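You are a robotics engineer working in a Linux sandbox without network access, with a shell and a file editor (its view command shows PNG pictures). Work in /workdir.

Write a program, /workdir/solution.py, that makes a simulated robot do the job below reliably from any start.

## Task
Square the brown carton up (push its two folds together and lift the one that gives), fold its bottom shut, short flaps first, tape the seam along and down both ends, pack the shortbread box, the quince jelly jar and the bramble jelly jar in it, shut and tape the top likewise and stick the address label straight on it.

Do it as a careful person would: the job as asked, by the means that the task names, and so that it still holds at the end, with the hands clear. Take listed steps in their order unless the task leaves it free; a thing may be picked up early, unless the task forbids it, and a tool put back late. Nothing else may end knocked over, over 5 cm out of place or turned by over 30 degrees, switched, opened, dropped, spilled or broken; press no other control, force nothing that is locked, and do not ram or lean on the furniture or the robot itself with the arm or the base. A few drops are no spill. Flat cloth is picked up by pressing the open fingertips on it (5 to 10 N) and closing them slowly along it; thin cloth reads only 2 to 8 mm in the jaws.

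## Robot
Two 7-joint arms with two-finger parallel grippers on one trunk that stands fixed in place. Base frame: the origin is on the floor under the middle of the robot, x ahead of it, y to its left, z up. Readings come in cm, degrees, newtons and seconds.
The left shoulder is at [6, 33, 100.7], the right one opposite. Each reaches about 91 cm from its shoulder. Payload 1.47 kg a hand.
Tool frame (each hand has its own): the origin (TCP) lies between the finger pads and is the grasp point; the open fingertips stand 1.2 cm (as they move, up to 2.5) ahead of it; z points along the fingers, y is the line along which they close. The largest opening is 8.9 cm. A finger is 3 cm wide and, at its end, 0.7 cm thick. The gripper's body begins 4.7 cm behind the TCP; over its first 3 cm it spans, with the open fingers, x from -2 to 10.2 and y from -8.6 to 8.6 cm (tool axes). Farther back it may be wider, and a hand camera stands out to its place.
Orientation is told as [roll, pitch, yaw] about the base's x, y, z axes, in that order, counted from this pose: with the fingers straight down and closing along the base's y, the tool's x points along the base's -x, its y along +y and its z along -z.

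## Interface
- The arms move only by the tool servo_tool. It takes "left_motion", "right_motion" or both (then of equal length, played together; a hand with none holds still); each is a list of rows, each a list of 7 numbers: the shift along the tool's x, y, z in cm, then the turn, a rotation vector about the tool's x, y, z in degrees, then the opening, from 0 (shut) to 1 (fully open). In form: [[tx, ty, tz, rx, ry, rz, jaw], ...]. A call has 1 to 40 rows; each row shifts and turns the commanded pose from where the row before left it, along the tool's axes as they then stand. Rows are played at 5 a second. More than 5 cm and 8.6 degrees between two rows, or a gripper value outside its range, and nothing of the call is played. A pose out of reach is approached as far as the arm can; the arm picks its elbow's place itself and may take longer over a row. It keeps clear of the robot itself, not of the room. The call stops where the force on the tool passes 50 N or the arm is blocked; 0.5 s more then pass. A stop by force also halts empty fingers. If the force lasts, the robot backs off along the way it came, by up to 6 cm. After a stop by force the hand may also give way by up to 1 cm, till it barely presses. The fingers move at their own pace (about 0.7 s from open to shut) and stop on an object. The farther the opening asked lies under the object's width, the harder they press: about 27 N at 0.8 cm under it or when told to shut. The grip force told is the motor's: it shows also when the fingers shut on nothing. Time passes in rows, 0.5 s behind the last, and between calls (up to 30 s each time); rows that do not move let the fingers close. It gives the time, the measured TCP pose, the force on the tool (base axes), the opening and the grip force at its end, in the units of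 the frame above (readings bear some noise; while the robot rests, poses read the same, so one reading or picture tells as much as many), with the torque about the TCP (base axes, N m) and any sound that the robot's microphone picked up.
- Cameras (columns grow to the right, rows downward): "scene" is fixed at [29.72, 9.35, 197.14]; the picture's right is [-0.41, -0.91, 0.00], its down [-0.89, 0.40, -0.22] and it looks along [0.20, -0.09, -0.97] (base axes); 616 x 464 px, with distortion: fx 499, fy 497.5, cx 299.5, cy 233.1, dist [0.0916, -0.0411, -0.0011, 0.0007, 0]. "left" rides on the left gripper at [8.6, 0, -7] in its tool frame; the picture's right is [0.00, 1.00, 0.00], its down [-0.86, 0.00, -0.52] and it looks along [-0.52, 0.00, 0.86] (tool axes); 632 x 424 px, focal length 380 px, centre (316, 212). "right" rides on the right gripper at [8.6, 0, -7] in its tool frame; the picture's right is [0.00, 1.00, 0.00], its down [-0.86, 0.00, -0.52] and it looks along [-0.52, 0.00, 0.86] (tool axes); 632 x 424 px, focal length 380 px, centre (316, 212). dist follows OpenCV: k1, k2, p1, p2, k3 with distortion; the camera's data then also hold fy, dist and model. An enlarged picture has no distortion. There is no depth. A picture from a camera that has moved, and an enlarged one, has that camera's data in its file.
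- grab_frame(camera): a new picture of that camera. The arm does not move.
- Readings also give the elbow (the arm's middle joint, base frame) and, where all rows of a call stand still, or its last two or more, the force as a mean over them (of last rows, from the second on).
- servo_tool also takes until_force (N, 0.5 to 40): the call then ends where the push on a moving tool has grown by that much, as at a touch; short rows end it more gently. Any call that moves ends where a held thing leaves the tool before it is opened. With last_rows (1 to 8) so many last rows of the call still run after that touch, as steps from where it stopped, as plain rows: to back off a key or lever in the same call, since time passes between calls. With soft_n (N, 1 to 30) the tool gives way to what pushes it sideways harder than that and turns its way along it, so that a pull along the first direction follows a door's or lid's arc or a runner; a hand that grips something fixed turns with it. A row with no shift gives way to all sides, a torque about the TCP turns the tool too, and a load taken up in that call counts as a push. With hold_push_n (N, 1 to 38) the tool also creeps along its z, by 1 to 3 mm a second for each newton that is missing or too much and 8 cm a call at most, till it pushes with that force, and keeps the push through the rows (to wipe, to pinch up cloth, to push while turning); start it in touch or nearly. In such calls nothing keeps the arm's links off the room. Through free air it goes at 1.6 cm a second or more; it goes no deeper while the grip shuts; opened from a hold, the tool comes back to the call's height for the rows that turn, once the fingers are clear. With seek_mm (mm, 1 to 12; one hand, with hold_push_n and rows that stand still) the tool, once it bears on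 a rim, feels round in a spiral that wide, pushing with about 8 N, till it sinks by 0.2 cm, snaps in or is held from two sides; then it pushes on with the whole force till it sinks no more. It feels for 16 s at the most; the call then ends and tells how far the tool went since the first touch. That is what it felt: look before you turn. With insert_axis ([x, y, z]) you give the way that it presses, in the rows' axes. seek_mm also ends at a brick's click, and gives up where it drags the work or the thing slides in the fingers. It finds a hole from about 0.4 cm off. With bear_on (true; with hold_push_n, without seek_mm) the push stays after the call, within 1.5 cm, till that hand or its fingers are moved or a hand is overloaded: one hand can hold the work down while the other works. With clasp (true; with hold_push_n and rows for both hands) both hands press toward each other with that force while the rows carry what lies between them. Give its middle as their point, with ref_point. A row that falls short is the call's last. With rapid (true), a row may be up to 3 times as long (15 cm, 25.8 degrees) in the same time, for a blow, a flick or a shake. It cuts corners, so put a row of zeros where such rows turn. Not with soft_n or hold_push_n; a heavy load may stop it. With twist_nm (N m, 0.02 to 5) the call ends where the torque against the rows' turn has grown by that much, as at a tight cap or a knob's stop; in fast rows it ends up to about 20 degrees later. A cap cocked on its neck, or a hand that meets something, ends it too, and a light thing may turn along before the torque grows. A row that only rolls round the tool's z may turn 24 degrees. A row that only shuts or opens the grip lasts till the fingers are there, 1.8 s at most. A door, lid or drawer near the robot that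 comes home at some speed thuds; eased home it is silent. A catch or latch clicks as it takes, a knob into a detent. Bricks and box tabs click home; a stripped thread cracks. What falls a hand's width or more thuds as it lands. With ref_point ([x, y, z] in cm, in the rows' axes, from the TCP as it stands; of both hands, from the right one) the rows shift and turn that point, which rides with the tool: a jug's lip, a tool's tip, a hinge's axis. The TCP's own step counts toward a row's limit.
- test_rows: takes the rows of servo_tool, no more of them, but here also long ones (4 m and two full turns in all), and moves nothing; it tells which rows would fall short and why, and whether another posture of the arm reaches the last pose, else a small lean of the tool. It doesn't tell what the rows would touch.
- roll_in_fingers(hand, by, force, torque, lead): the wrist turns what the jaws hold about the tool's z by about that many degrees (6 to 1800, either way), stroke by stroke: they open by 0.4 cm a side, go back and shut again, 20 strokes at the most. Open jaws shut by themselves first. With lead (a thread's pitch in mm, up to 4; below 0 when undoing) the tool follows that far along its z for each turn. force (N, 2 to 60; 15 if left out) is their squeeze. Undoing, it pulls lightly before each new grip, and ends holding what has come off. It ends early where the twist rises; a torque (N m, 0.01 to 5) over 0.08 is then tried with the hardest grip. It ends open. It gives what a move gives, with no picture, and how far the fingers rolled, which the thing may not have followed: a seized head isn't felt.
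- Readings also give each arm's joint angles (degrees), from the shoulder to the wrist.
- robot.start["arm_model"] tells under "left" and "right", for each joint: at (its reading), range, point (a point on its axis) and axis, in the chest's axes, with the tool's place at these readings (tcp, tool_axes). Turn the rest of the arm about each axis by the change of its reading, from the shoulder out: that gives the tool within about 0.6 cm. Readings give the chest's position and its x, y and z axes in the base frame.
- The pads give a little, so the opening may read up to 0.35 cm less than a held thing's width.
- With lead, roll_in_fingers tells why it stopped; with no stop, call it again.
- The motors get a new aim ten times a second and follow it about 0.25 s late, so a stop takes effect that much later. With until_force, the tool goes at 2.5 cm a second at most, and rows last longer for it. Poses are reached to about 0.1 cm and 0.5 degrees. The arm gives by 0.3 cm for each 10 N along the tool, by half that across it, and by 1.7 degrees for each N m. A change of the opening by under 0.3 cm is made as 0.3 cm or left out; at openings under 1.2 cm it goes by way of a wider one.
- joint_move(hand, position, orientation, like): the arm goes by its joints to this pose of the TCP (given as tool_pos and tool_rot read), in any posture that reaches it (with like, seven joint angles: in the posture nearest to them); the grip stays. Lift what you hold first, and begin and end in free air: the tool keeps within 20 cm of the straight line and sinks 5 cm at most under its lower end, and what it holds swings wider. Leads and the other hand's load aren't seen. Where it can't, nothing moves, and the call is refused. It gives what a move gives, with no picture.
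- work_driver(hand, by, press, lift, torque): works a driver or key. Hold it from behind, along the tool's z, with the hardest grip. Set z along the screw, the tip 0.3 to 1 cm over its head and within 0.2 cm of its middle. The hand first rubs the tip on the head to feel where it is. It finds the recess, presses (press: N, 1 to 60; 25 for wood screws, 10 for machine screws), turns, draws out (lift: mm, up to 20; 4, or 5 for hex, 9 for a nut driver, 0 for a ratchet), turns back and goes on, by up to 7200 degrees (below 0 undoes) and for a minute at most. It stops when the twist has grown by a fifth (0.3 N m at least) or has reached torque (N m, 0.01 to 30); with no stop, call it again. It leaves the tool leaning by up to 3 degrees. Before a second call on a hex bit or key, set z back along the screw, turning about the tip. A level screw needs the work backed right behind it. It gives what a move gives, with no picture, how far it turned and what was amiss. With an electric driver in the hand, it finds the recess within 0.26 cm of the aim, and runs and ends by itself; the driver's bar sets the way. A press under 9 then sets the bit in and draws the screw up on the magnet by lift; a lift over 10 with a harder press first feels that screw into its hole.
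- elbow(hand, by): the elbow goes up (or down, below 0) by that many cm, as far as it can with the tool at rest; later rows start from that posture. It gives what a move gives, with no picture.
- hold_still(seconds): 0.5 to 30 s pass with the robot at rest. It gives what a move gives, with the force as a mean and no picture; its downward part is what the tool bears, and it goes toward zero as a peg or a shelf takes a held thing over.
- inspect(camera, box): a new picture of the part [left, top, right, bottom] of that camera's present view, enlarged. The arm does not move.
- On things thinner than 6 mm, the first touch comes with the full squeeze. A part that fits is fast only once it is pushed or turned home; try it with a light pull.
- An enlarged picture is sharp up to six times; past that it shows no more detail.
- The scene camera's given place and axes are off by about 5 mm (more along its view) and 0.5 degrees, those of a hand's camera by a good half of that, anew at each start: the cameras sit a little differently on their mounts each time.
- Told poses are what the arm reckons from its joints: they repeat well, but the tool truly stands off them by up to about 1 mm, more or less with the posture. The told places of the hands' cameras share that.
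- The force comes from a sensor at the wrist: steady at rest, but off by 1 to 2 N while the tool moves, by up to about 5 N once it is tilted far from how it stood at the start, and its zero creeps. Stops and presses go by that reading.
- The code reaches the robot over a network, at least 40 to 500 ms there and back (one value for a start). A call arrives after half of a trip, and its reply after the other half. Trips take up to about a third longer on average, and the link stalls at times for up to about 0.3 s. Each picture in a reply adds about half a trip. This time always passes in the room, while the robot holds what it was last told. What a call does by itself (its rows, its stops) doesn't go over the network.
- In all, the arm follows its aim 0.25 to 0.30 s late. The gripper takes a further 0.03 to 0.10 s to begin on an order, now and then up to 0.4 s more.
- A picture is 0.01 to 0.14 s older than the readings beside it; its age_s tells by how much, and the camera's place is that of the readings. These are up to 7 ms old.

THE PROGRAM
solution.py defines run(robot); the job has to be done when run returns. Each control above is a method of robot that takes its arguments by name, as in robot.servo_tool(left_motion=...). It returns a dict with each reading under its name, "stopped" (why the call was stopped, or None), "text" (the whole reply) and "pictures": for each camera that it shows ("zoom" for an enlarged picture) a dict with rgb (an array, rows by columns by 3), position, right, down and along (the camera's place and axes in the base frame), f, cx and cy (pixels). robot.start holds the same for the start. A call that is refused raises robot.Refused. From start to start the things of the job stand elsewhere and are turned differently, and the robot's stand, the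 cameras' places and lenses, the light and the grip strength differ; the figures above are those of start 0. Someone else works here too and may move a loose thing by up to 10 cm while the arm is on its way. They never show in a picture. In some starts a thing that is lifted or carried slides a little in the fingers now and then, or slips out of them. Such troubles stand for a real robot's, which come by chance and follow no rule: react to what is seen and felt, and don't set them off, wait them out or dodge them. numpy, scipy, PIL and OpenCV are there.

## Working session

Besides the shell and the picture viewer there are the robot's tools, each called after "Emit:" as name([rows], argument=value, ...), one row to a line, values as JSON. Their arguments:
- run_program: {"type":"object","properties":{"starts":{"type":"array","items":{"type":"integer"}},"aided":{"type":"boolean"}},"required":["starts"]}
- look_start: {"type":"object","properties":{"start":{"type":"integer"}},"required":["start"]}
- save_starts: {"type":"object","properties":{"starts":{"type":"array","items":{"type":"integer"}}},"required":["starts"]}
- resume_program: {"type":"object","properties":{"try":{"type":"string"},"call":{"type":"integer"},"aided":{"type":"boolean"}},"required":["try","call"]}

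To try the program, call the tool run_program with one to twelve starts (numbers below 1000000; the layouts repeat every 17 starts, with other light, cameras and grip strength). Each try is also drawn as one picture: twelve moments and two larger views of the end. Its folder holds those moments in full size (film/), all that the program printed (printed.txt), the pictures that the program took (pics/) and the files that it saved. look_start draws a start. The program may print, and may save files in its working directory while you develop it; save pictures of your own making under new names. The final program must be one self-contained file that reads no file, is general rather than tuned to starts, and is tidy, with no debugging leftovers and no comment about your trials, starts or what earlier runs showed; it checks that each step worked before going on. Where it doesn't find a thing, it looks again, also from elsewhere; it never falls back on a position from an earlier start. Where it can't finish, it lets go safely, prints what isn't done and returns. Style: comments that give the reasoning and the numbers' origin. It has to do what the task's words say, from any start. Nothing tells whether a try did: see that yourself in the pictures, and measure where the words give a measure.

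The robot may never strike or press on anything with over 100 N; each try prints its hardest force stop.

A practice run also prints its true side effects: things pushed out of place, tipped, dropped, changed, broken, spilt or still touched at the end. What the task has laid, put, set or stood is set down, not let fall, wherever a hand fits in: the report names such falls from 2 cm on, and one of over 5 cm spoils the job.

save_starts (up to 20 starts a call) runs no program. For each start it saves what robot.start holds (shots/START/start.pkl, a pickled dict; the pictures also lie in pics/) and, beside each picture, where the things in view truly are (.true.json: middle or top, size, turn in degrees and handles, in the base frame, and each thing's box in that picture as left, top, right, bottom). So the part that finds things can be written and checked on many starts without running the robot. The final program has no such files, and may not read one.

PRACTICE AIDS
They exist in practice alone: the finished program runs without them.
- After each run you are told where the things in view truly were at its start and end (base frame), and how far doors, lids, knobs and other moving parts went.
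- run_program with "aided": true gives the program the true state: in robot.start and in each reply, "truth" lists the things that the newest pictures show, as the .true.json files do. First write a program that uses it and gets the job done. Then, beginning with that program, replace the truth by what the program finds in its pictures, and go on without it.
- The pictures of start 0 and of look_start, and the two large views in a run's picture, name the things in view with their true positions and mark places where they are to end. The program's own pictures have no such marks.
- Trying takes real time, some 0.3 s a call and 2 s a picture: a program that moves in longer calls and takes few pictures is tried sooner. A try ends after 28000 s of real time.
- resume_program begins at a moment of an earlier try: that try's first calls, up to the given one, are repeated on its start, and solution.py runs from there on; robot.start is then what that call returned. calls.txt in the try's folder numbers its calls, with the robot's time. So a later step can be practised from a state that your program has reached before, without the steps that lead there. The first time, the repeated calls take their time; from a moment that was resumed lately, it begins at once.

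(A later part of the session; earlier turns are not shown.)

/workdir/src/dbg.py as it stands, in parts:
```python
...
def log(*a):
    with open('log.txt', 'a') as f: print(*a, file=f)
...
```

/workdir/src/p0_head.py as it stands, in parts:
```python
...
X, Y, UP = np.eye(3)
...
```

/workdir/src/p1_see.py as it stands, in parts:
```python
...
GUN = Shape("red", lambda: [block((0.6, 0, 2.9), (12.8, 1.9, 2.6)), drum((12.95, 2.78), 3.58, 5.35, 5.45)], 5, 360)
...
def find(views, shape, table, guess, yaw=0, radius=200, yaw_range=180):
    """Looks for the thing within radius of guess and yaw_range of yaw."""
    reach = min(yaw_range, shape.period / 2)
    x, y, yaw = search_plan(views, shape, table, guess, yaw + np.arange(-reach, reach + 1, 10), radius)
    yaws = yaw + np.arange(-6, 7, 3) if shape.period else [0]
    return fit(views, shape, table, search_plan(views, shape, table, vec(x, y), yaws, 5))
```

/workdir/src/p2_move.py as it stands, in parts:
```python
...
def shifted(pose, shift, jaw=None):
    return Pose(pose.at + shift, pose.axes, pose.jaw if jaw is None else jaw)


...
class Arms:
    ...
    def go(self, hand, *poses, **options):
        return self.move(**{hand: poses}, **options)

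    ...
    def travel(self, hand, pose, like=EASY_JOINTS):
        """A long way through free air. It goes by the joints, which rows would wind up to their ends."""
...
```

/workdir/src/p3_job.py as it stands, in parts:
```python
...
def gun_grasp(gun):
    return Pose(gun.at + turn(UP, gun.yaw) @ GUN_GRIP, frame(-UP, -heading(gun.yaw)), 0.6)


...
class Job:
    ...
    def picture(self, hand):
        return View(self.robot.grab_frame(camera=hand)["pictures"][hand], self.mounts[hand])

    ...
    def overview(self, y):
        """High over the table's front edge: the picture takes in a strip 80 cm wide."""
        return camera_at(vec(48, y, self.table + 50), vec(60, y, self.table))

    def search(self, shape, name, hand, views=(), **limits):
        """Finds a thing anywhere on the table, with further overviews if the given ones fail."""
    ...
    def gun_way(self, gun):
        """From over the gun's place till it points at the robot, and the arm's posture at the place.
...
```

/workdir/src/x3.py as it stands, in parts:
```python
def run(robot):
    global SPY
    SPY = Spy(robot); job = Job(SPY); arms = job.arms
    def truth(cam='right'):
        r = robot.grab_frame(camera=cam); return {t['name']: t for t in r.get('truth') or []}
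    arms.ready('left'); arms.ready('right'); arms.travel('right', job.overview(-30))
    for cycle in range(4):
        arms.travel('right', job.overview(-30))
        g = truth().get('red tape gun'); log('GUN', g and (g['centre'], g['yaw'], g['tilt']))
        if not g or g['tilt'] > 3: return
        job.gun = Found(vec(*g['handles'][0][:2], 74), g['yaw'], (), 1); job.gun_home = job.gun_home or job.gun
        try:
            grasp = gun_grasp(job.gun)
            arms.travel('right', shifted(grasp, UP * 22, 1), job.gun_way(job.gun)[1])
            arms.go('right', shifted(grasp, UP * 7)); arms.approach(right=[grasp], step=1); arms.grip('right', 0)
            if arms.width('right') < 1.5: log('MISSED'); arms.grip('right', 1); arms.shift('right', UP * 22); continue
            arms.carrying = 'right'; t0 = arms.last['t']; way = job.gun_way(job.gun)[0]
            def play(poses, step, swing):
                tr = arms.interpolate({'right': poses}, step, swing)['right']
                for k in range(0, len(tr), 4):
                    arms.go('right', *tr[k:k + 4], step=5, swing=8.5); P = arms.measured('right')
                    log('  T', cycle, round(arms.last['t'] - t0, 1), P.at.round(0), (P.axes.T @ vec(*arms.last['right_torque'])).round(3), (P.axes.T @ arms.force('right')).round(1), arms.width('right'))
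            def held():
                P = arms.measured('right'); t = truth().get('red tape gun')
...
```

Emit:
run_program(starts=[100,101,102,103,104,105,106,107,108,109,0,2], aided=true)

```text
start 100: the program ran to its end; ended at 10 s after 5 calls; force stops 0; side effects: none; picture: runs/069_start100/film.png
truly, at the start (base frame, cm): shortbread box middle [74.0, 40.6, 76.2], turned 155.0 degrees; brown carton inside top [65.7, 22.0, 80.3], turned -120.0 degrees; quince jelly jar middle [59.2, 42.4, 77.0], turned -111.0 degrees; bramble jelly jar middle [63.5, 53.9, 77.0], turned 61.0 degrees; address label middle [73.9, -29.9, 81.5], turned -111.0 degrees; brown carton right bottom flap middle [54.6, 9.3, 74.4], turned to -0.0 degrees (shut 90.0, open 0.0); brown carton left bottom flap middle [65.1, 27.5, 74.8], turned to 0.0 degrees (shut 90.0, open 0.0); brown carton back bottom flap middle [56.5, 13.4, 75.0], turned to 0.0 degrees (shut 90.0, open 0.0); brown carton right wall middle [60.9, 5.7, 74.4], turned to 2.0 degrees (shut 90.0, open 0.0); brown carton front bottom flap middle [62.5, 23.8, 74.2], turned to 0.0 degrees (shut 90.0, open 0.0); brown carton back wall middle [63.2, 9.6, 75.0], turned to 178.0 degrees (shut 90.0, open 0.0); brown carton right top flap middle [67.2, 2.1, 74.4], turned to -0.0 degrees (shut 90.0, open 0.0); brown carton left wall middle [71.4, 23.9, 74.8], turned to 2.0 degrees (shut 90.0, open 0.0); brown carton back top flap middle [69.8, 5.8, 75.0], turned to 0.0 degrees (shut 90.0, open 0.0)
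truly, at the end (base frame, cm): shortbread box middle [74.0, 40.6, 76.2], turned 155.0 degrees; brown carton inside top [65.7, 22.0, 80.3], turned -120.0 degrees; quince jelly jar middle [59.2, 42.4, 77.0], turned -111.0 degrees; bramble jelly jar middle [63.5, 53.9, 77.0], turned 61.0 degrees; address label middle [73.9, -29.9, 81.5], turned -111.0 degrees; brown carton left bottom flap middle [65.1, 27.5, 74.8], turned to 0.0 degrees (shut 90.0, open 0.0); brown carton front bottom flap middle [62.5, 23.8, 74.2], turned to 0.0 degrees (shut 90.0, open 0.0); brown carton back bottom flap middle [56.5, 13.4, 75.0], turned to 0.0 degrees (shut 90.0, open 0.0); brown carton left wall middle [71.4, 23.9, 74.8], turned to 2.0 degrees (shut 90.0, open 0.0); brown carton right bottom flap middle [54.6, 9.3, 74.4], turned to -0.0 degrees (shut 90.0, open 0.0); brown carton back wall middle [63.2, 9.6, 75.0], turned to 178.0 degrees (shut 90.0, open 0.0); brown carton left top flap middle [77.7, 20.3, 74.8], turned to 0.0 degrees (shut 90.0, open 0.0); brown carton front top flap middle [75.8, 16.2, 74.2], turned to 0.0 degrees (shut 90.0, open 0.0); brown carton right wall middle [60.9, 5.7, 74.4], turned to 2.0 degrees (shut 90.0, open 0.0); brown carton back top flap middle [69.8, 5.8, 75.0], turned to 0.0 degrees (shut 90.0, open 0.0); brown carton right top flap middle [67.2, 2.1, 74.4], turned to -0.0 degrees (shut 90.0, open 0.0)
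truly, parts that move: brown carton right bottom flap turns from 90 (shut) to 0 (open) degrees: -0 at the start, -0 to -0 on the way, -0 at the end; brown carton left bottom flap turns from 90 (shut) to 0 (open) degrees: 0 at the start, 0 to 0 on the way, 0 at the end; brown carton back bottom flap turns from 90 (shut) to 0 (open) degrees: 0 at the start, 0 to 0 on the way, 0 at the end; brown carton right wall turns from 90 (shut) to 0 (open) degrees: 2 at the start, 2 to 2 on the way, 2 at the end; brown carton front bottom flap turns from 90 (shut) to 0 (open) degrees: 0 at the start, 0 to 0 on the way, 0 at the end; brown carton back wall turns from 90 (shut) to 0 (open) degrees: 178 at the start, 178 to 178 on the way, 178 at the end; brown carton right top flap turns from 90 (shut) to 0 (open) degrees: -0 at the start, -0 to -0 on the way, -0 at the end; brown carton left wall turns from 90 (shut) to 0 (open) degrees: 2 at the start, 2 to 2 on the way, 2 at the end

start 101: the program ran to its end; ended at 12 s after 5 calls; force stops 0; side effects: none; picture: runs/069_start101/film.png
truly, at the start (base frame, cm): shortbread box middle [64.9, 14.6, 76.2], turned -12.0 degrees; brown carton inside top [60.5, -12.8, 80.3], turned -119.0 degrees; quince jelly jar middle [68.5, 5.4, 77.0], turned -150.0 degrees; bramble jelly jar middle [69.6, 27.0, 77.0], turned -109.0 degrees; address label middle [59.7, -60.7, 81.5], turned -87.0 degrees; brown carton back bottom flap middle [51.5, -21.4, 75.0], turned to 0.0 degrees (shut 90.0, open 0.0); brown carton back wall middle [58.1, -25.2, 75.0], turned to 178.0 degrees (shut 90.0, open 0.0); brown carton back top flap middle [64.7, -28.9, 75.0], turned to 0.0 degrees (shut 90.0, open 0.0); brown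 carton front bottom flap middle [57.3, -11.0, 74.2], turned to 0.0 degrees (shut 90.0, open 0.0); brown carton left bottom flap middle [59.9, -7.2, 74.8], turned to 0.0 degrees (shut 90.0, open 0.0); brown carton left wall middle [66.2, -10.8, 74.8], turned to 2.0 degrees (shut 90.0, open 0.0); brown carton front top flap middle [70.6, -18.5, 74.2], turned to 0.0 degrees (shut 90.0, open 0.0); brown carton left top flap middle [72.5, -14.3, 74.8], turned to 0.0 degrees (shut 90.0, open 0.0); red tape gun middle [71.9, -43.8, 76.9], turned 5.0 degrees
truly, at the end (base frame, cm): shortbread box middle [64.9, 14.6, 76.2], turned -12.0 degrees; brown carton inside top [60.5, -12.8, 80.3], turned -119.0 degrees; quince jelly jar middle [68.5, 5.4, 77.0], turned -150.0 degrees; bramble jelly jar middle [69.6, 27.0, 77.0], turned -109.0 degrees; address label middle [59.7, -60.7, 81.5], turned -87.0 degrees; brown carton back bottom flap middle [51.5, -21.4, 75.0], turned to 0.0 degrees (shut 90.0, open 0.0); brown carton back wall middle [58.1, -25.2, 75.0], turned to 178.0 degrees (shut 90.0, open 0.0); brown carton back top flap middle [64.7, -28.9, 75.0], turned to 0.0 degrees (shut 90.0, open 0.0); brown carton front bottom flap middle [57.3, -11.0, 74.2], turned to 0.0 degrees (shut 90.0, open 0.0)
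truly, parts that move: brown carton back bottom flap turns from 90 (shut) to 0 (open) degrees: 0 at the start, 0 to 0 on the way, 0 at the end; brown carton back wall turns from 90 (shut) to 0 (open) degrees: 178 at the start, 178 to 178 on the way, 178 at the end; brown carton back top flap turns from 90 (shut) to 0 (open) degrees: 0 at the start, 0 to 0 on the way, 0 at the end; brown carton front bottom flap turns from 90 (shut) to 0 (open) degrees: 0 at the start, 0 to 0 on the way, 0 at the end; brown carton left bottom flap turns from 90 (shut) to 0 (open) degrees: 0 at the start, 0 to 0 on the way, 0 at the end; brown carton left wall turns from 90 (shut) to 0 (open) degrees: 2 at the start, 2 to 2 on the way, 2 at the end; brown carton front top flap turns from 90 (shut) to 0 (open) degrees: 0 at the start, 0 to 0 on the way, 0 at the end; brown carton left top flap turns from 90 (shut) to 0 (open) degrees: 0 at the start, 0 to 0 on the way, 0 at the end

start 102: the program ran to its end; ended at 10 s after 5 calls; force stops 0; side effects: none; picture: runs/069_start102/film.png
truly, at the start (base frame, cm): brown carton middle [69.4, 10.8, 74.2], turned -93.0 degrees; shortbread box middle [64.6, 41.2, 76.2], turned -163.0 degrees; brown carton inside top [65.5, 11.0, 80.3], turned -93.0 degrees; quince jelly jar middle [55.6, 31.9, 77.0], turned -65.0 degrees; bramble jelly jar middle [71.6, 27.9, 77.0], turned -4.0 degrees; address label middle [62.9, -43.2, 81.5], turned -75.0 degrees; brown carton right bottom flap middle [61.4, -5.4, 74.4], turned to -0.0 degrees (shut 90.0, open 0.0); brown carton back bottom flap middle [61.3, -0.9, 75.0], turned to 0.0 degrees (shut 90.0, open 0.0); brown carton back wall middle [68.9, -1.2, 75.0],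 turned to 178.0 degrees (shut 90.0, open 0.0); brown carton front bottom flap middle [61.8, 11.1, 74.2], turned to 0.0 degrees (shut 90.0, open 0.0); brown carton left bottom flap middle [62.4, 15.6, 74.8], turned to 0.0 degrees (shut 90.0, open 0.0); red tape gun middle [71.9, -23.8, 76.9], turned 5.0 degrees; brown carton back top flap middle [76.5, -1.5, 75.0], turned to 0.0 degrees (shut 90.0, open 0.0); brown carton left wall middle [69.6, 15.3, 74.8], turned to 2.0 degrees (shut 90.0, open 0.0)
truly, at the end (base frame, cm): brown carton middle [69.4, 10.8, 74.2], turned -93.0 degrees; shortbread box middle [64.6, 41.2, 76.2], turned -163.0 degrees; brown carton inside top [65.5, 11.0, 80.3], turned -93.0 degrees; quince jelly jar middle [55.6, 31.9, 77.0], turned -65.0 degrees; bramble jelly jar middle [71.6, 27.9, 77.0], turned -4.0 degrees; address label middle [62.9, -43.2, 81.5], turned -75.0 degrees; brown carton left bottom flap middle [62.4, 15.6, 74.8], turned to 0.0 degrees (shut 90.0, open 0.0); brown carton left wall middle [69.6, 15.3, 74.8], turned to 2.0 degrees (shut 90.0, open 0.0); brown carton front bottom flap middle [61.8, 11.1, 74.2], turned to 0.0 degrees (shut 90.0, open 0.0); brown carton left top flap middle [76.9, 15.0, 74.8], turned to 0.0 degrees (shut 90.0, open 0.0); label stand middle [65.5, -42.5, 77.7], turned -75.0 degrees; brown carton front top flap middle [77.0, 10.4, 74.2], turned to 0.0 degrees (shut 90.0, open 0.0); brown carton back bottom flap middle [61.3, -0.9, 75.0], turned to 0.0 degrees (shut 90.0, open 0.0)
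truly, parts that move: brown carton right bottom flap turns from 90 (shut) to 0 (open) degrees: -0 at the start, -0 to -0 on the way, -0 at the end; brown carton back bottom flap turns from 90 (shut) to 0 (open) degrees: 0 at the start, 0 to 0 on the way, 0 at the end; brown carton back wall turns from 90 (shut) to 0 (open) degrees: 178 at the start, 178 to 178 on the way, 178 at the end; brown carton front bottom flap turns from 90 (shut) to 0 (open) degrees: 0 at the start, 0 to 0 on the way, 0 at the end; brown carton left bottom flap turns from 90 (shut) to 0 (open) degrees: 0 at the start, 0 to 0 on the way, 0 at the end; brown carton back top flap turns from 90 (shut) to 0 (open) degrees: 0 at the start, 0 to 0 on the way, 0 at the end; brown carton left wall turns from 90 (shut) to 0 (open) degrees: 2 at the start, 2 to 2 on the way, 2 at the end; brown carton left top flap turns from 90 (shut) to 0 (open) degrees: 0 at the start, 0 to 0 on the way, 0 at the end

start 103: the program ran to its end; ended at 11 s after 5 calls; force stops 0; side effects: none; picture: runs/069_start103/film.png
truly, at the start (base frame, cm): brown carton middle [61.6, 18.0, 74.2], turned -82.0 degrees; shortbread box middle [65.6, 47.2, 76.2], turned 8.0 degrees; brown carton inside top [57.7, 17.4, 80.3], turned -82.0 degrees; quince jelly jar middle [61.3, 36.7, 77.0], turned 139.0 degrees; bramble jelly jar middle [77.8, 28.8, 77.0], turned 150.0 degrees; address label middle [61.9, -36.2, 81.5], turned -78.0 degrees; brown carton back bottom flap middle [55.7, 5.0, 75.0], turned to 0.0 degrees (shut 90.0, open 0.0); brown carton back wall middle [63.2, 6.1, 75.0], turned to 178.0 degrees (shut 90.0, open 0.0); brown carton left bottom flap middle [53.8, 21.4, 74.8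], turned to 0.0 degrees (shut 90.0, open 0.0); brown carton left wall middle [60.9, 22.4, 74.8], turned to 2.0 degrees (shut 90.0, open 0.0); brown carton front bottom flap middle [54.0, 16.9, 74.2], turned to 0.0 degrees (shut 90.0, open 0.0); brown carton left top flap middle [68.1, 23.4, 74.8], turned to 0.0 degrees (shut 90.0, open 0.0); brown carton back top flap middle [70.8, 7.1, 75.0], turned to 0.0 degrees (shut 90.0, open 0.0); red tape gun middle [71.9, -18.8, 76.9], turned 5.0 degrees; brown carton front top flap middle [69.1, 19.0, 74.2], turned to 0.0 degrees (shut 90.0, open 0.0); label stand middle [64.5, -35.6, 77.7], turned -78.0 degrees
truly, at the end (base frame, cm): brown carton middle [61.6, 18.0, 74.2], turned -82.0 degrees; shortbread box middle [65.6, 47.2, 76.2], turned 8.0 degrees; brown carton inside top [57.7, 17.4, 80.3], turned -82.0 degrees; quince jelly jar middle [61.3, 36.7, 77.0], turned 139.0 degrees; bramble jelly jar middle [77.8, 28.8, 77.0], turned 150.0 degrees; address label middle [61.9, -36.2, 81.5], turned -78.0 degrees; brown carton left bottom flap middle [53.8, 21.4, 74.8], turned to 0.0 degrees (shut 90.0, open 0.0); brown carton left wall middle [60.9, 22.4, 74.8], turned to 2.0 degrees (shut 90.0, open 0.0); brown carton left top flap middle [68.1, 23.4, 74.8], turned to 0.0 degrees (shut 90.0, open 0.0); brown carton front bottom flap middle [54.0, 16.9, 74.2], turned to 0.0 degrees (shut 90.0, open 0.0); brown carton front top flap middle [69.1, 19.0, 74.2], turned to 0.0 degrees (shut 90.0, open 0.0); brown carton back bottom flap middle [55.7, 5.0, 75.0], turned to 0.0 degrees (shut 90.0, open 0.0); brown carton back wall middle [63.2, 6.1, 75.0], turned to 178.0 degrees (shut 90.0, open 0.0); label stand middle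 [64.5, -35.6, 77.7], turned -78.0 degrees; brown carton back top flap middle [70.8, 7.1, 75.0], turned to 0.0 degrees (shut 90.0, open 0.0); brown carton right bottom flap middle [56.7, 0.6, 74.4], turned to -0.0 degrees (shut 90.0, open 0.0)
truly, parts that move: brown carton back bottom flap turns from 90 (shut) to 0 (open) degrees: 0 at the start, 0 to 0 on the way, 0 at the end; brown carton back wall turns from 90 (shut) to 0 (open) degrees: 178 at the start, 178 to 178 on the way, 178 at the end; brown carton left bottom flap turns from 90 (shut) to 0 (open) degrees: 0 at the start, 0 to 0 on the way, 0 at the end; brown carton left wall turns from 90 (shut) to 0 (open) degrees: 2 at the start, 2 to 2 on the way, 2 at the end; brown carton front bottom flap turns from 90 (shut) to 0 (open) degrees: 0 at the start, 0 to 0 on the way, 0 at the end; brown carton left top flap turns from 90 (shut) to 0 (open) degrees: 0 at the start, 0 to 0 on the way, 0 at the end; brown carton back top flap turns from 90 (shut) to 0 (open) degrees: 0 at the start, 0 to 0 on the way, 0 at the end; brown carton front top flap turns from 90 (shut) to 0 (open) degrees: 0 at the start, 0 to 0 on the way, 0 at the end

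start 104: the program ran to its end; ended at 10 s after 5 calls; force stops 0; side effects: none; picture: runs/069_start104/film.png
truly, at the start (base frame, cm): brown carton middle [59.8, 9.5, 74.2], turned -94.0 degrees; shortbread box middle [62.1, 31.8, 76.2], turned -88.0 degrees; brown carton inside top [55.9, 9.8, 80.3], turned -94.0 degrees; quince jelly jar middle [70.6, 38.7, 77.0], turned -37.0 degrees; bramble jelly jar middle [71.6, 25.7, 77.0], turned 85.0 degrees; address label middle [65.9, -41.1, 81.5], turned -65.0 degrees; brown carton left bottom flap middle [52.9, 14.6, 74.8], turned to 0.0 degrees (shut 90.0, open 0.0); brown carton front bottom flap middle [52.2, 10.1, 74.2], turned to 0.0 degrees (shut 90.0, open 0.0); brown carton left wall middle [60.2, 14.0, 74.8], turned to 2.0 degrees (shut 90.0, open 0.0); brown carton back bottom flap middle [51.3, -1.9, 75.0], turned to 0.0 degrees (shut 90.0, open 0.0); brown carton left top flap middle [67.4, 13.5, 74.8], turned to 0.0 degrees (shut 90.0, open 0.0); brown carton back wall middle [58.9, -2.4, 75.0], turned to 178.0 degrees (shut 90.0, open 0.0); brown carton front top flap middle [67.4, 8.9, 74.2], turned to 0.0 degrees (shut 90.0, open 0.0); brown carton back top flap middle [66.5, -3.0, 75.0], turned to 0.0 degrees (shut 90.0, open 0.0)
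truly, at the end (base frame, cm): brown carton middle [59.8, 9.5, 74.2], turned -94.0 degrees; shortbread box middle [62.1, 31.8, 76.2], turned -88.0 degrees; brown carton inside top [55.9, 9.8, 80.3], turned -94.0 degrees; quince jelly jar middle [70.6, 38.7, 77.0], turned -37.0 degrees; bramble jelly jar middle [71.6, 25.7, 77.0], turned 85.0 degrees; address label middle [65.9, -41.1, 81.5], turned -65.0 degrees; brown carton left bottom flap middle [52.9, 14.6, 74.8], turned to 0.0 degrees (shut 90.0, open 0.0); brown carton left wall middle [60.2, 14.0, 74.8], turned to 2.0 degrees (shut 90.0, open 0.0); brown carton left top flap middle [67.4, 13.5, 74.8], turned to 0.0 degrees (shut 90.0, open 0.0); brown carton front bottom flap middle [52.2, 10.1, 74.2], turned to 0.0 degrees (shut 90.0, open 0.0); brown carton front top flap middle [67.4, 8.9, 74.2], turned to 0.0 degrees (shut 90.0, open 0.0); label stand middle [68.4, -40.0, 77.7], turned -65.0 degrees
truly, parts that move: brown carton left bottom flap turns from 90 (shut) to 0 (open) degrees: 0 at the start, 0 to 0 on the way, 0 at the end; brown carton front bottom flap turns from 90 (shut) to 0 (open) degrees: 0 at the start, 0 to 0 on the way, 0 at the end; brown carton left wall turns from 90 (shut) to 0 (open) degrees: 2 at the start, 2 to 2 on the way, 2 at the end; brown carton back bottom flap turns from 90 (shut) to 0 (open) degrees: 0 at the start, 0 to 0 on the way, 0 at the end; brown carton left top flap turns from 90 (shut) to 0 (open) degrees: 0 at the start, 0 to 0 on the way, 0 at the end; brown carton back wall turns from 90 (shut) to 0 (open) degrees: 178 at the start, 178 to 178 on the way, 178 at the end; brown carton front top flap turns from 90 (shut) to 0 (open) degrees: 0 at the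 start, 0 to 0 on the way, 0 at the end; brown carton back top flap turns from 90 (shut) to 0 (open) degrees: 0 at the start, 0 to 0 on the way, 0 at the end

start 105: the program ran to its end; ended at 10 s after 5 calls; force stops 0; side effects: none; picture: runs/069_start105/film.png
truly, at the start (base frame, cm): shortbread box middle [72.4, 39.2, 76.2], turned 94.0 degrees; brown carton inside top [61.7, 8.0, 80.3], turned -107.0 degrees; quince jelly jar middle [64.6, 28.5, 77.0], turned -107.0 degrees; bramble jelly jar middle [76.4, 27.5, 77.0], turned -69.0 degrees; address label middle [65.5, -38.3, 81.5], turned -100.0 degrees; brown carton right bottom flap middle [53.7, -6.7, 74.4], turned to -0.0 degrees (shut 90.0, open 0.0); brown carton back bottom flap middle [54.6, -2.3, 75.0], turned to 0.0 degrees (shut 90.0, open 0.0); brown carton right wall middle [60.6, -8.9, 74.4], turned to 2.0 degrees (shut 90.0, open 0.0); brown carton back wall middle [61.9, -4.6, 75.0], turned to 178.0 degrees (shut 90.0, open 0.0); brown carton back top flap middle [69.2, -6.8, 75.0], turned to 0.0 degrees (shut 90.0, open 0.0); brown carton front bottom flap middle [58.2, 9.1, 74.2], turned to 0.0 degrees (shut 90.0, open 0.0); red tape gun middle [71.9, -23.8, 76.9], turned 5.0 degrees; brown carton left bottom flap middle [59.9, 13.3, 74.8], turned to 0.0 degrees (shut 90.0, open 0.0); label stand middle [68.1, -38.8, 77.7], turned -100.0 degrees
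truly, at the end (base frame, cm): shortbread box middle [72.4, 39.2, 76.2], turned 94.0 degrees; brown carton inside top [61.7, 8.0, 80.3], turned -107.0 degrees; quince jelly jar middle [64.6, 28.5, 77.0], turned -107.0 degrees; bramble jelly jar middle [76.4, 27.5, 77.0], turned -69.0 degrees; address label middle [65.5, -38.3, 81.5], turned -100.0 degrees; brown carton left bottom flap middle [59.9, 13.3, 74.8], turned to 0.0 degrees (shut 90.0, open 0.0); brown carton front bottom flap middle [58.2, 9.1, 74.2], turned to 0.0 degrees (shut 90.0, open 0.0); brown carton left wall middle [66.8, 11.2, 74.8], turned to 2.0 degrees (shut 90.0, open 0.0); brown carton left top flap middle [73.7, 9.0, 74.8], turned to 0.0 degrees (shut 90.0, open 0.0); label stand middle [68.1, -38.8, 77.7], turned -100.0 degrees
truly, parts that move: brown carton right bottom flap turns from 90 (shut) to 0 (open) degrees: -0 at the start, -0 to -0 on the way, -0 at the end; brown carton back bottom flap turns from 90 (shut) to 0 (open) degrees: 0 at the start, 0 to 0 on the way, 0 at the end; brown carton right wall turns from 90 (shut) to 0 (open) degrees: 2 at the start, 2 to 2 on the way, 2 at the end; brown carton back wall turns from 90 (shut) to 0 (open) degrees: 178 at the start, 178 to 178 on the way, 178 at the end; brown carton back top flap turns from 90 (shut) to 0 (open) degrees: 0 at the start, 0 to 0 on the way, 0 at the end; brown carton front bottom flap turns from 90 (shut) to 0 (open) degrees: 0 at the start, 0 to 0 on the way, 0 at the end; brown carton left bottom flap turns from 90 (shut) to 0 (open) degrees: 0 at the start, 0 to 0 on the way, 0 at the end; brown carton left wall turns from 90 (shut) to 0 (open) degrees: 2 at the start, 2 to 2 on the way, 2 at the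 end

start 106: the program ran to its end; ended at 11 s after 5 calls; force stops 0; side effects: none; picture: runs/069_start106/film.png
truly, at the start (base frame, cm): brown carton middle [61.2, 10.4, 74.2], turned -94.0 degrees; shortbread box middle [66.1, 31.8, 76.2], turned 108.0 degrees; brown carton inside top [57.2, 10.7, 80.3], turned -94.0 degrees; quince jelly jar middle [80.0, 28.0, 77.0], turned -91.0 degrees; bramble jelly jar middle [63.0, 46.3, 77.0], turned 30.0 degrees; address label middle [70.8, -40.8, 81.5], turned -74.0 degrees; brown carton back bottom flap middle [52.6, -1.0, 75.0], turned to 0.0 degrees (shut 90.0, open 0.0); brown carton back wall middle [60.3, -1.6, 75.0], turned to 178.0 degrees (shut 90.0, open 0.0); brown carton front bottom flap middle [53.5, 11.0, 74.2], turned to 0.0 degrees (shut 90.0, open 0.0); brown carton back top flap middle [67.9, -2.1, 75.0], turned to 0.0 degrees (shut 90.0, open 0.0); brown carton left bottom flap middle [54.3, 15.4, 74.8], turned to 0.0 degrees (shut 90.0, open 0.0); brown carton left wall middle [61.5, 14.9, 74.8], turned to 2.0 degrees (shut 90.0, open 0.0); brown carton front top flap middle [68.8, 9.8, 74.2], turned to 0.0 degrees (shut 90.0, open 0.0); red tape gun middle [71.9, -23.8, 76.9], turned 5.0 degrees; brown carton left top flap middle [68.7, 14.3, 74.8], turned to 0.0 degrees (shut 90.0, open 0.0)
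truly, at the end (base frame, cm): brown carton middle [61.2, 10.4, 74.2], turned -94.0 degrees; shortbread box middle [66.1, 31.8, 76.2], turned 108.0 degrees; brown carton inside top [57.2, 10.7, 80.3], turned -94.0 degrees; quince jelly jar middle [80.0, 28.0, 77.0], turned -91.0 degrees; bramble jelly jar middle [63.0, 46.3, 77.0], turned 30.0 degrees; address label middle [70.8, -40.8, 81.5], turned -74.0 degrees; brown carton left bottom flap middle [54.3, 15.4, 74.8], turned to 0.0 degrees (shut 90.0, open 0.0); brown carton left wall middle [61.5, 14.9, 74.8], turned to 2.0 degrees (shut 90.0, open 0.0); brown carton front bottom flap middle [53.5, 11.0, 74.2], turned to 0.0 degrees (shut 90.0, open 0.0); brown carton left top flap middle [68.7, 14.3, 74.8], turned to 0.0 degrees (shut 90.0, open 0.0); brown carton front top flap middle [68.8, 9.8, 74.2], turned to 0.0 degrees (shut 90.0, open 0.0); brown carton back bottom flap middle [52.6, -1.0, 75.0], turned to 0.0 degrees (shut 90.0, open 0.0)
truly, parts that move: brown carton back bottom flap turns from 90 (shut) to 0 (open) degrees: 0 at the start, 0 to 0 on the way, 0 at the end; brown carton back wall turns from 90 (shut) to 0 (open) degrees: 178 at the start, 178 to 178 on the way, 178 at the end; brown carton front bottom flap turns from 90 (shut) to 0 (open) degrees: 0 at the start, 0 to 0 on the way, 0 at the end; brown carton back top flap turns from 90 (shut) to 0 (open) degrees: 0 at the start, 0 to 0 on the way, 0 at the end; brown carton left bottom flap turns from 90 (shut) to 0 (open) degrees: 0 at the start, 0 to 0 on the way, 0 at the end; brown carton left wall turns from 90 (shut) to 0 (open) degrees: 2 at the start, 2 to 2 on the way, 2 at the end; brown carton front top flap turns from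 90 (shut) to 0 (open) degrees: 0 at the start, 0 to 0 on the way, 0 at the end; brown carton left top flap turns from 90 (shut) to 0 (open) degrees: 0 at the start, 0 to 0 on the way, 0 at the end

start 107: the program ran to its end; ended at 11 s after 5 calls; force stops 0; side effects: none; picture: runs/069_start107/film.png
truly, at the start (base frame, cm): shortbread box middle [69.1, 5.6, 76.2], turned -119.0 degrees; brown carton inside top [62.4, -14.9, 80.3], turned -130.0 degrees; quince jelly jar middle [58.1, 1.5, 77.0], turned -50.0 degrees; bramble jelly jar middle [57.8, 17.1, 77.0], turned -154.0 degrees; address label middle [65.4, -68.9, 81.5], turned -94.0 degrees; brown carton right bottom flap middle [49.2, -25.4, 74.4], turned to -0.0 degrees (shut 90.0, open 0.0); brown carton back bottom flap middle [51.8, -21.7, 75.0], turned to 0.0 degrees (shut 90.0, open 0.0); brown carton right wall middle [54.7, -30.1, 74.4], turned to 2.0 degrees (shut 90.0, open 0.0); brown carton back wall middle [57.7, -26.6, 75.0], turned to 178.0 degrees (shut 90.0, open 0.0); brown carton back top flap middle [63.5, -31.6, 75.0], turned to 0.0 degrees (shut 90.0, open 0.0); brown carton front bottom flap middle [59.5, -12.6, 74.2], turned to 0.0 degrees (shut 90.0, open 0.0); brown carton left bottom flap middle [62.8, -9.4, 74.8], turned to 0.0 degrees (shut 90.0, open 0.0)
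truly, at the end (base frame, cm): shortbread box middle [69.1, 5.6, 76.2], turned -119.0 degrees; brown carton inside top [62.4, -14.9, 80.3], turned -130.0 degrees; quince jelly jar middle [58.1, 1.5, 77.0], turned -50.0 degrees; bramble jelly jar middle [57.8, 17.1, 77.0], turned -154.0 degrees; address label middle [65.4, -68.9, 81.5], turned -94.0 degrees; brown carton back bottom flap middle [51.8, -21.7, 75.0], turned to 0.0 degrees (shut 90.0, open 0.0); brown carton back wall middle [57.7, -26.6, 75.0], turned to 178.0 degrees (shut 90.0, open 0.0); brown carton back top flap middle [63.5, -31.6, 75.0], turned to 0.0 degrees (shut 90.0, open 0.0); brown carton front bottom flap middle [59.5, -12.6, 74.2], turned to 0.0 degrees (shut 90.0, open 0.0)
truly, parts that move: brown carton right bottom flap turns from 90 (shut) to 0 (open) degrees: -0 at the start, -0 to -0 on the way, -0 at the end; brown carton back bottom flap turns from 90 (shut) to 0 (open) degrees: 0 at the start, 0 to 0 on the way, 0 at the end; brown carton right wall turns from 90 (shut) to 0 (open) degrees: 2 at the start, 2 to 2 on the way, 2 at the end; brown carton back wall turns from 90 (shut) to 0 (open) degrees: 178 at the start, 178 to 178 on the way, 178 at the end; brown carton back top flap turns from 90 (shut) to 0 (open) degrees: 0 at the start, 0 to 0 on the way, 0 at the end; brown carton front bottom flap turns from 90 (shut) to 0 (open) degrees: 0 at the start, 0 to 0 on the way, 0 at the end; brown carton left bottom flap turns from 90 (shut) to 0 (open) degrees: 0 at the start, 0 to 0 on the way, 0 at the end; brown carton front top flap turns from 90 (shut) to 0 (open) degrees: 0 at the start, 0 to 0 on the way, 0 at the end

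start 108: the program ran to its end; ended at 10 s after 5 calls; force stops 0; side effects: none; picture: runs/069_start108/film.png
truly, at the start (base frame, cm): shortbread box middle [75.1, 32.3, 76.2], turned -120.0 degrees; brown carton inside top [62.7, 0.2, 80.3], turned -69.0 degrees; quince jelly jar middle [60.0, 21.8, 77.0], turned -177.0 degrees; bramble jelly jar middle [70.8, 19.6, 77.0], turned 42.0 degrees; address label middle [70.4, -46.1, 81.5], turned -116.0 degrees; brown carton back bottom flap middle [63.5, -12.3, 75.0], turned to 0.0 degrees (shut 90.0, open 0.0); brown carton front bottom flap middle [59.2, -1.1, 74.2], turned to 0.0 degrees (shut 90.0, open 0.0); brown carton left bottom flap middle [58.0, 3.2, 74.8], turned to 0.0 degrees (shut 90.0, open 0.0); brown carton back wall middle [70.6, -9.6, 75.0], turned to 178.0 degrees (shut 90.0, open 0.0); brown carton left wall middle [64.8, 5.8, 74.8], turned to 2.0 degrees (shut 90.0, open 0.0); red tape gun middle [71.9, -28.8, 76.9], turned 5.0 degrees
truly, at the end (base frame, cm): shortbread box middle [75.1, 32.3, 76.2], turned -120.0 degrees; brown carton inside top [62.7, 0.2, 80.3], turned -69.0 degrees; quince jelly jar middle [60.0, 21.8, 77.0], turned -177.0 degrees; bramble jelly jar middle [70.8, 19.6, 77.0], turned 42.0 degrees; address label middle [70.4, -46.1, 81.5], turned -116.0 degrees; brown carton left wall middle [64.8, 5.8, 74.8], turned to 2.0 degrees (shut 90.0, open 0.0); brown carton left bottom flap middle [58.0, 3.2, 74.8], turned to 0.0 degrees (shut 90.0, open 0.0); brown carton left top flap middle [71.6, 8.4, 74.8], turned to 0.0 degrees (shut 90.0, open 0.0)
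truly, parts that move: brown carton back bottom flap turns from 90 (shut) to 0 (open) degrees: 0 at the start, 0 to 0 on the way, 0 at the end; brown carton front bottom flap turns from 90 (shut) to 0 (open) degrees: 0 at the start, 0 to 0 on the way, 0 at the end; brown carton left bottom flap turns from 90 (shut) to 0 (open) degrees: 0 at the start, 0 to 0 on the way, 0 at the end; brown carton back wall turns from 90 (shut) to 0 (open) degrees: 178 at the start, 178 to 178 on the way, 178 at the end; brown carton left wall turns from 90 (shut) to 0 (open) degrees: 2 at the start, 2 to 2 on the way, 2 at the end; brown carton left top flap turns from 90 (shut) to 0 (open) degrees: 0 at the start, 0 to 0 on the way, 0 at the end

start 109: the program ran to its end; ended at 11 s after 5 calls; force stops 0; side effects: none; picture: runs/069_start109/film.png
truly, at the start (base frame, cm): brown carton middle [61.8, 20.3, 74.2], turned -75.0 degrees; shortbread box middle [75.4, 40.4, 76.2], turned -26.0 degrees; brown carton inside top [58.0, 19.3, 80.3], turned -75.0 degrees; quince jelly jar middle [62.7, 39.0, 77.0], turned -6.0 degrees; bramble jelly jar middle [57.9, 55.7, 77.0], turned -175.0 degrees; address label middle [66.7, -32.0, 81.5], turned -125.0 degrees; brown carton back bottom flap middle [57.5, 6.8, 75.0], turned to 0.0 degrees (shut 90.0, open 0.0); brown carton back wall middle [64.9, 8.8, 75.0], turned to 178.0 degrees (shut 90.0, open 0.0); brown carton left bottom flap middle [53.6, 22.8, 74.8], turned to 0.0 degrees (shut 90.0, open 0.0); brown carton front bottom flap middle [54.4, 18.4, 74.2], turned to 0.0 degrees (shut 90.0, open 0.0); red tape gun middle [71.9, -13.8, 76.9], turned 5.0 degrees; brown carton left wall middle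 [60.6, 24.7, 74.8], turned to 2.0 degrees (shut 90.0, open 0.0); brown carton back top flap middle [72.3, 10.8, 75.0], turned to 0.0 degrees (shut 90.0, open 0.0); brown carton left top flap middle [67.6, 26.6, 74.8], turned to 0.0 degrees (shut 90.0, open 0.0); label stand middle [68.9, -33.5, 77.7], turned -125.0 degrees
truly, at the end (base frame, cm): brown carton middle [61.8, 20.3, 74.2], turned -75.0 degrees; shortbread box middle [75.4, 40.4, 76.2], turned -26.0 degrees; brown carton inside top [58.0, 19.3, 80.3], turned -75.0 degrees; quince jelly jar middle [62.7, 39.0, 77.0], turned -6.0 degrees; bramble jelly jar middle [57.9, 55.7, 77.0], turned -175.0 degrees; address label middle [66.7, -32.0, 81.5], turned -125.0 degrees; brown carton left bottom flap middle [53.6, 22.8, 74.8], turned to 0.0 degrees (shut 90.0, open 0.0); brown carton left wall middle [60.6, 24.7, 74.8], turned to 2.0 degrees (shut 90.0, open 0.0); brown carton left top flap middle [67.6, 26.6, 74.8], turned to 0.0 degrees (shut 90.0, open 0.0); brown carton front bottom flap middle [54.4, 18.4, 74.2], turned to 0.0 degrees (shut 90.0, open 0.0); brown carton front top flap middle [69.2, 22.3, 74.2], turned to 0.0 degrees (shut 90.0, open 0.0); brown carton back wall middle [64.9, 8.8, 75.0], turned to 178.0 degrees (shut 90.0, open 0.0); brown carton back bottom flap middle [57.5, 6.8, 75.0], turned to 0.0 degrees (shut 90.0, open 0.0); brown carton back top flap middle [72.3, 10.8, 75.0], turned to 0.0 degrees (shut 90.0, open 0.0); label stand middle [68.9, -33.5, 77.7], turned -125.0 degrees; brown carton right bottom flap middle [59.1, 2.5, 74.4], turned to -0.0 degrees (shut 90.0, open 0.0)
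truly, parts that move: brown carton back bottom flap turns from 90 (shut) to 0 (open) degrees: 0 at the start, 0 to 0 on the way, 0 at the end; brown carton back wall turns from 90 (shut) to 0 (open) degrees: 178 at the start, 178 to 178 on the way, 178 at the end; brown carton left bottom flap turns from 90 (shut) to 0 (open) degrees: 0 at the start, 0 to 0 on the way, 0 at the end; brown carton front bottom flap turns from 90 (shut) to 0 (open) degrees: 0 at the start, 0 to 0 on the way, 0 at the end; brown carton left wall turns from 90 (shut) to 0 (open) degrees: 2 at the start, 2 to 2 on the way, 2 at the end; brown carton back top flap turns from 90 (shut) to 0 (open) degrees: 0 at the start, 0 to 0 on the way, 0 at the end; brown carton left top flap turns from 90 (shut) to 0 (open) degrees: 0 at the start, 0 to 0 on the way, 0 at the end; brown carton front top flap turns from 90 (shut) to 0 (open) degrees: 0 at the start, 0 to 0 on the way, 0 at the end

start 0: the program ran to its end; ended at 10 s after 5 calls; force stops 0; side effects: none; picture: runs/069_start0/film.png
truly, at the start (base frame, cm): brown carton middle [69.4, 10.8, 74.2], turned -93.0 degrees; shortbread box middle [64.6, 41.2, 76.2], turned -163.0 degrees; brown carton inside top [65.5, 11.0, 80.3], turned -93.0 degrees; quince jelly jar middle [55.6, 31.9, 77.0], turned -65.0 degrees; bramble jelly jar middle [71.6, 27.9, 77.0], turned -4.0 degrees; address label middle [62.9, -43.2, 81.5], turned -75.0 degrees; brown carton back bottom flap middle [61.3, -0.9, 75.0], turned to 0.0 degrees (shut 90.0, open 0.0); brown carton back wall middle [68.9, -1.2, 75.0], turned to 178.0 degrees (shut 90.0, open 0.0); brown carton front bottom flap middle [61.8, 11.1, 74.2], turned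 to 0.0 degrees (shut 90.0, open 0.0); brown carton left bottom flap middle [62.4, 15.6, 74.8], turned to 0.0 degrees (shut 90.0, open 0.0); red tape gun middle [71.9, -23.8, 76.9], turned 5.0 degrees; brown carton back top flap middle [76.5, -1.5, 75.0], turned to 0.0 degrees (shut 90.0, open 0.0)
truly, at the end (base frame, cm): brown carton middle [69.4, 10.8, 74.2], turned -93.0 degrees; shortbread box middle [64.6, 41.2, 76.2], turned -163.0 degrees; brown carton inside top [65.5, 11.0, 80.3], turned -93.0 degrees; quince jelly jar middle [55.6, 31.9, 77.0], turned -65.0 degrees; bramble jelly jar middle [71.6, 27.9, 77.0], turned -4.0 degrees; address label middle [62.9, -43.2, 81.5], turned -75.0 degrees; brown carton left bottom flap middle [62.4, 15.6, 74.8], turned to 0.0 degrees (shut 90.0, open 0.0); brown carton left wall middle [69.6, 15.3, 74.8], turned to 2.0 degrees (shut 90.0, open 0.0); brown carton front bottom flap middle [61.8, 11.1, 74.2], turned to 0.0 degrees (shut 90.0, open 0.0); brown carton left top flap middle [76.9, 15.0, 74.8], turned to 0.0 degrees (shut 90.0, open 0.0); label stand middle [65.5, -42.5, 77.7], turned -75.0 degrees; brown carton front top flap middle [77.0, 10.4, 74.2], turned to 0.0 degrees (shut 90.0, open 0.0); brown carton back bottom flap middle [61.3, -0.9, 75.0], turned to 0.0 degrees (shut 90.0, open 0.0)
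truly, parts that move: brown carton back bottom flap turns from 90 (shut) to 0 (open) degrees: 0 at the start, 0 to 0 on the way, 0 at the end; brown carton back wall turns from 90 (shut) to 0 (open) degrees: 178 at the start, 178 to 178 on the way, 178 at the end; brown carton front bottom flap turns from 90 (shut) to 0 (open) degrees: 0 at the start, 0 to 0 on the way, 0 at the end; brown carton left bottom flap turns from 90 (shut) to 0 (open) degrees: 0 at the start, 0 to 0 on the way, 0 at the end; brown carton back top flap turns from 90 (shut) to 0 (open) degrees: 0 at the start, 0 to 0 on the way, 0 at the end; brown carton left wall turns from 90 (shut) to 0 (open) degrees: 2 at the start, 2 to 2 on the way, 2 at the end; brown carton left top flap turns from 90 (shut) to 0 (open) degrees: 0 at the start, 0 to 0 on the way, 0 at the end; brown carton front top flap turns from 90 (shut) to 0 (open) degrees: 0 at the start, 0 to 0 on the way, 0 at the end

start 2: the program ran to its end; ended at 11 s after 5 calls; force stops 0; side effects: none; picture: runs/069_start2/film.png
truly, at the start (base frame, cm): brown carton middle [59.8, 9.5, 74.2], turned -94.0 degrees; shortbread box middle [62.1, 31.8, 76.2], turned -88.0 degrees; brown carton inside top [55.9, 9.8, 80.3], turned -94.0 degrees; quince jelly jar middle [70.6, 38.7, 77.0], turned -37.0 degrees; bramble jelly jar middle [71.6, 25.7, 77.0], turned 85.0 degrees; address label middle [65.9, -41.1, 81.5], turned -65.0 degrees; brown carton back bottom flap middle [51.3, -1.9, 75.0], turned to 0.0 degrees (shut 90.0, open 0.0); brown carton back wall middle [58.9, -2.4, 75.0], turned to 178.0 degrees (shut 90.0, open 0.0); brown carton left bottom flap middle [52.9, 14.6, 74.8], turned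 to 0.0 degrees (shut 90.0, open 0.0); brown carton front bottom flap middle [52.2, 10.1, 74.2], turned to 0.0 degrees (shut 90.0, open 0.0); brown carton back top flap middle [66.5, -3.0, 75.0], turned to 0.0 degrees (shut 90.0, open 0.0); brown carton left wall middle [60.2, 14.0, 74.8], turned to 2.0 degrees (shut 90.0, open 0.0)
truly, at the end (base frame, cm): brown carton middle [59.8, 9.5, 74.2], turned -94.0 degrees; shortbread box middle [62.1, 31.8, 76.2], turned -88.0 degrees; brown carton inside top [55.9, 9.8, 80.3], turned -94.0 degrees; quince jelly jar middle [70.6, 38.7, 77.0], turned -37.0 degrees; bramble jelly jar middle [71.6, 25.7, 77.0], turned 85.0 degrees; address label middle [65.9, -41.1, 81.5], turned -65.0 degrees; brown carton left bottom flap middle [52.9, 14.6, 74.8], turned to 0.0 degrees (shut 90.0, open 0.0); brown carton left wall middle [60.2, 14.0, 74.8], turned to 2.0 degrees (shut 90.0, open 0.0); brown carton left top flap middle [67.4, 13.5, 74.8], turned to 0.0 degrees (shut 90.0, open 0.0); brown carton front bottom flap middle [52.2, 10.1, 74.2], turned to 0.0 degrees (shut 90.0, open 0.0); brown carton front top flap middle [67.4, 8.9, 74.2], turned to 0.0 degrees (shut 90.0, open 0.0); label stand middle [68.4, -40.0, 77.7], turned -65.0 degrees
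truly, parts that move: brown carton back bottom flap turns from 90 (shut) to 0 (open) degrees: 0 at the start, 0 to 0 on the way, 0 at the end; brown carton back wall turns from 90 (shut) to 0 (open) degrees: 178 at the start, 178 to 178 on the way, 178 at the end; brown carton left bottom flap turns from 90 (shut) to 0 (open) degrees: 0 at the start, 0 to 0 on the way, 0 at the end; brown carton front bottom flap turns from 90 (shut) to 0 (open) degrees: 0 at the start, 0 to 0 on the way, 0 at the end; brown carton back top flap turns from 90 (shut) to 0 (open) degrees: 0 at the start, 0 to 0 on the way, 0 at the end; brown carton left wall turns from 90 (shut) to 0 (open) degrees: 2 at the start, 2 to 2 on the way, 2 at the end; brown carton left top flap turns from 90 (shut) to 0 (open) degrees: 0 at the start, 0 to 0 on the way, 0 at the end; brown carton front top flap turns from 90 (shut) to 0 (open) degrees: 0 at the start, 0 to 0 on the way, 0 at the end
```

```bash
cd /workdir; cat runs/069_start0/log.txt | tail -3 | cut -c1-200; python - <<'EOF'
p='/workdir/src/x3.py'; s=open(p).read()
a=s.index("        arms.travel('right', job.overview(-30))\n        g ="); b=s.index("        try:")
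s=s[:a]+'''        try: job.gun = job.search(GUN, 'gun', 'right')
        except Failed: log('!! no gun'); return
        job.gun_home = job.gun_home or job.gun
'''+s[b:]
s=s.replace("; arms.travel('right', job.overview(-30))\n","\n")
s=s.replace("            grasp = gun_grasp(job.gun)\n            arms.travel('right', shifted(grasp, UP * 22, 1), job.gun_way(job.gun)[1])\n","""            grasp = gun_grasp(job.gun)
            arms.travel('right', shifted(grasp, UP * 22, 1), job.gun_way(job.gun)[1])
            arms.go("right", shifted(grasp, UP * 11, 1)); job.gun = find([job.picture("right")], GUN, 74, job.gun.at, job.gun.yaw, 14, 40); grasp = gun_grasp(job.gun)
""").replace("    for cycle in range(4):","    t0 = 0\n    for cycle in range(3):")
open(p,'w').write(s)
EOF
src/mk x3.py
```

```text
3 [9] run:1604 R 46.8,-30.0,113.0 F 0,0,0 w8.9 j 8,-45,-2,147,-10,34,12
4 [10] run:1606 R 46.8,-30.0,113.0 F 0,0,0 w8.9 j 8,-45,-2,147,-10,34,12
GUN None
```

Emit:
run_program(starts=[2], aided=true)

```text
start 2: the program ran to its end; ended at 421 s after 259 calls; force stops 0; side effects: none; picture: runs/070_start2/film.png
truly, at the start (base frame, cm): brown carton middle [59.8, 9.5, 74.2], turned -94.0 degrees; shortbread box middle [62.1, 31.8, 76.2], turned -88.0 degrees; brown carton inside top [55.9, 9.8, 80.3], turned -94.0 degrees; quince jelly jar middle [70.6, 38.7, 77.0], turned -37.0 degrees; bramble jelly jar middle [71.6, 25.7, 77.0], turned 85.0 degrees; address label middle [65.9, -41.1, 81.5], turned -65.0 degrees; brown carton back bottom flap middle [51.3, -1.9, 75.0], turned to 0.0 degrees (shut 90.0, open 0.0); brown carton back wall middle [58.9, -2.4, 75.0], turned to 178.0 degrees (shut 90.0, open 0.0); brown carton left bottom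 flap middle [52.9, 14.6, 74.8], turned to 0.0 degrees (shut 90.0, open 0.0); brown carton front bottom flap middle [52.2, 10.1, 74.2], turned to 0.0 degrees (shut 90.0, open 0.0); brown carton back top flap middle [66.5, -3.0, 75.0], turned to 0.0 degrees (shut 90.0, open 0.0); brown carton left wall middle [60.2, 14.0, 74.8], turned to 2.0 degrees (shut 90.0, open 0.0)
truly, at the end (base frame, cm): brown carton middle [59.8, 9.5, 74.2], turned -94.0 degrees; shortbread box middle [62.1, 31.8, 76.2], turned -88.0 degrees; brown carton inside top [55.9, 9.8, 80.3], turned -94.0 degrees; quince jelly jar middle [70.6, 38.7, 77.0], turned -37.0 degrees; bramble jelly jar middle [71.6, 25.7, 77.0], turned 85.0 degrees; address label middle [65.9, -41.1, 81.5], turned -65.0 degrees; red tape gun middle [72.3, -24.3, 76.9], turned 3.0 degrees; label stand middle [68.4, -40.0, 77.7], turned -65.0 degrees; brown carton right top flap middle [65.8, -7.5, 74.4], turned to -0.0 degrees (shut 90.0, open 0.0); brown carton right wall middle [58.6, -7.0, 74.4], turned to 2.0 degrees (shut 90.0, open 0.0); brown carton back top flap middle [66.5, -3.0, 75.0], turned to 0.0 degrees (shut 90.0, open 0.0); brown carton back wall middle [58.9, -2.4, 75.0], turned to 178.0 degrees (shut 90.0, open 0.0); brown carton left bottom flap middle [52.9, 14.6, 74.8], turned to 0.0 degrees (shut 90.0, open 0.0); brown carton left wall middle [60.2, 14.0, 74.8], turned to 2.0 degrees (shut 90.0, open 0.0); brown carton back bottom flap middle [51.3, -1.9, 75.0], turned to 0.0 degrees (shut 90.0, open 0.0); brown carton left top flap middle [67.4, 13.5, 74.8], turned to 0.0 degrees (shut 90.0, open 0.0)
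truly, parts that move: brown carton back bottom flap turns from 90 (shut) to 0 (open) degrees: 0 at the start, 0 to 0 on the way, 0 at the end; brown carton back wall turns from 90 (shut) to 0 (open) degrees: 178 at the start, 178 to 178 on the way, 178 at the end; brown carton left bottom flap turns from 90 (shut) to 0 (open) degrees: 0 at the start, 0 to 0 on the way, 0 at the end; brown carton front bottom flap turns from 90 (shut) to 0 (open) degrees: 0 at the start, 0 to 0 on the way, 0 at the end; brown carton back top flap turns from 90 (shut) to 0 (open) degrees: 0 at the start, 0 to 0 on the way, 0 at the end; brown carton left wall turns from 90 (shut) to 0 (open) degrees: 2 at the start, 2 to 2 on the way, 2 at the end; brown carton left top flap turns from 90 (shut) to 0 (open) degrees: 0 at the start, 0 to 0 on the way, 0 at the end; brown carton front top flap turns from 90 (shut) to 0 (open) degrees: 0 at the start, 0 to 0 on the way, 0 at the end
```

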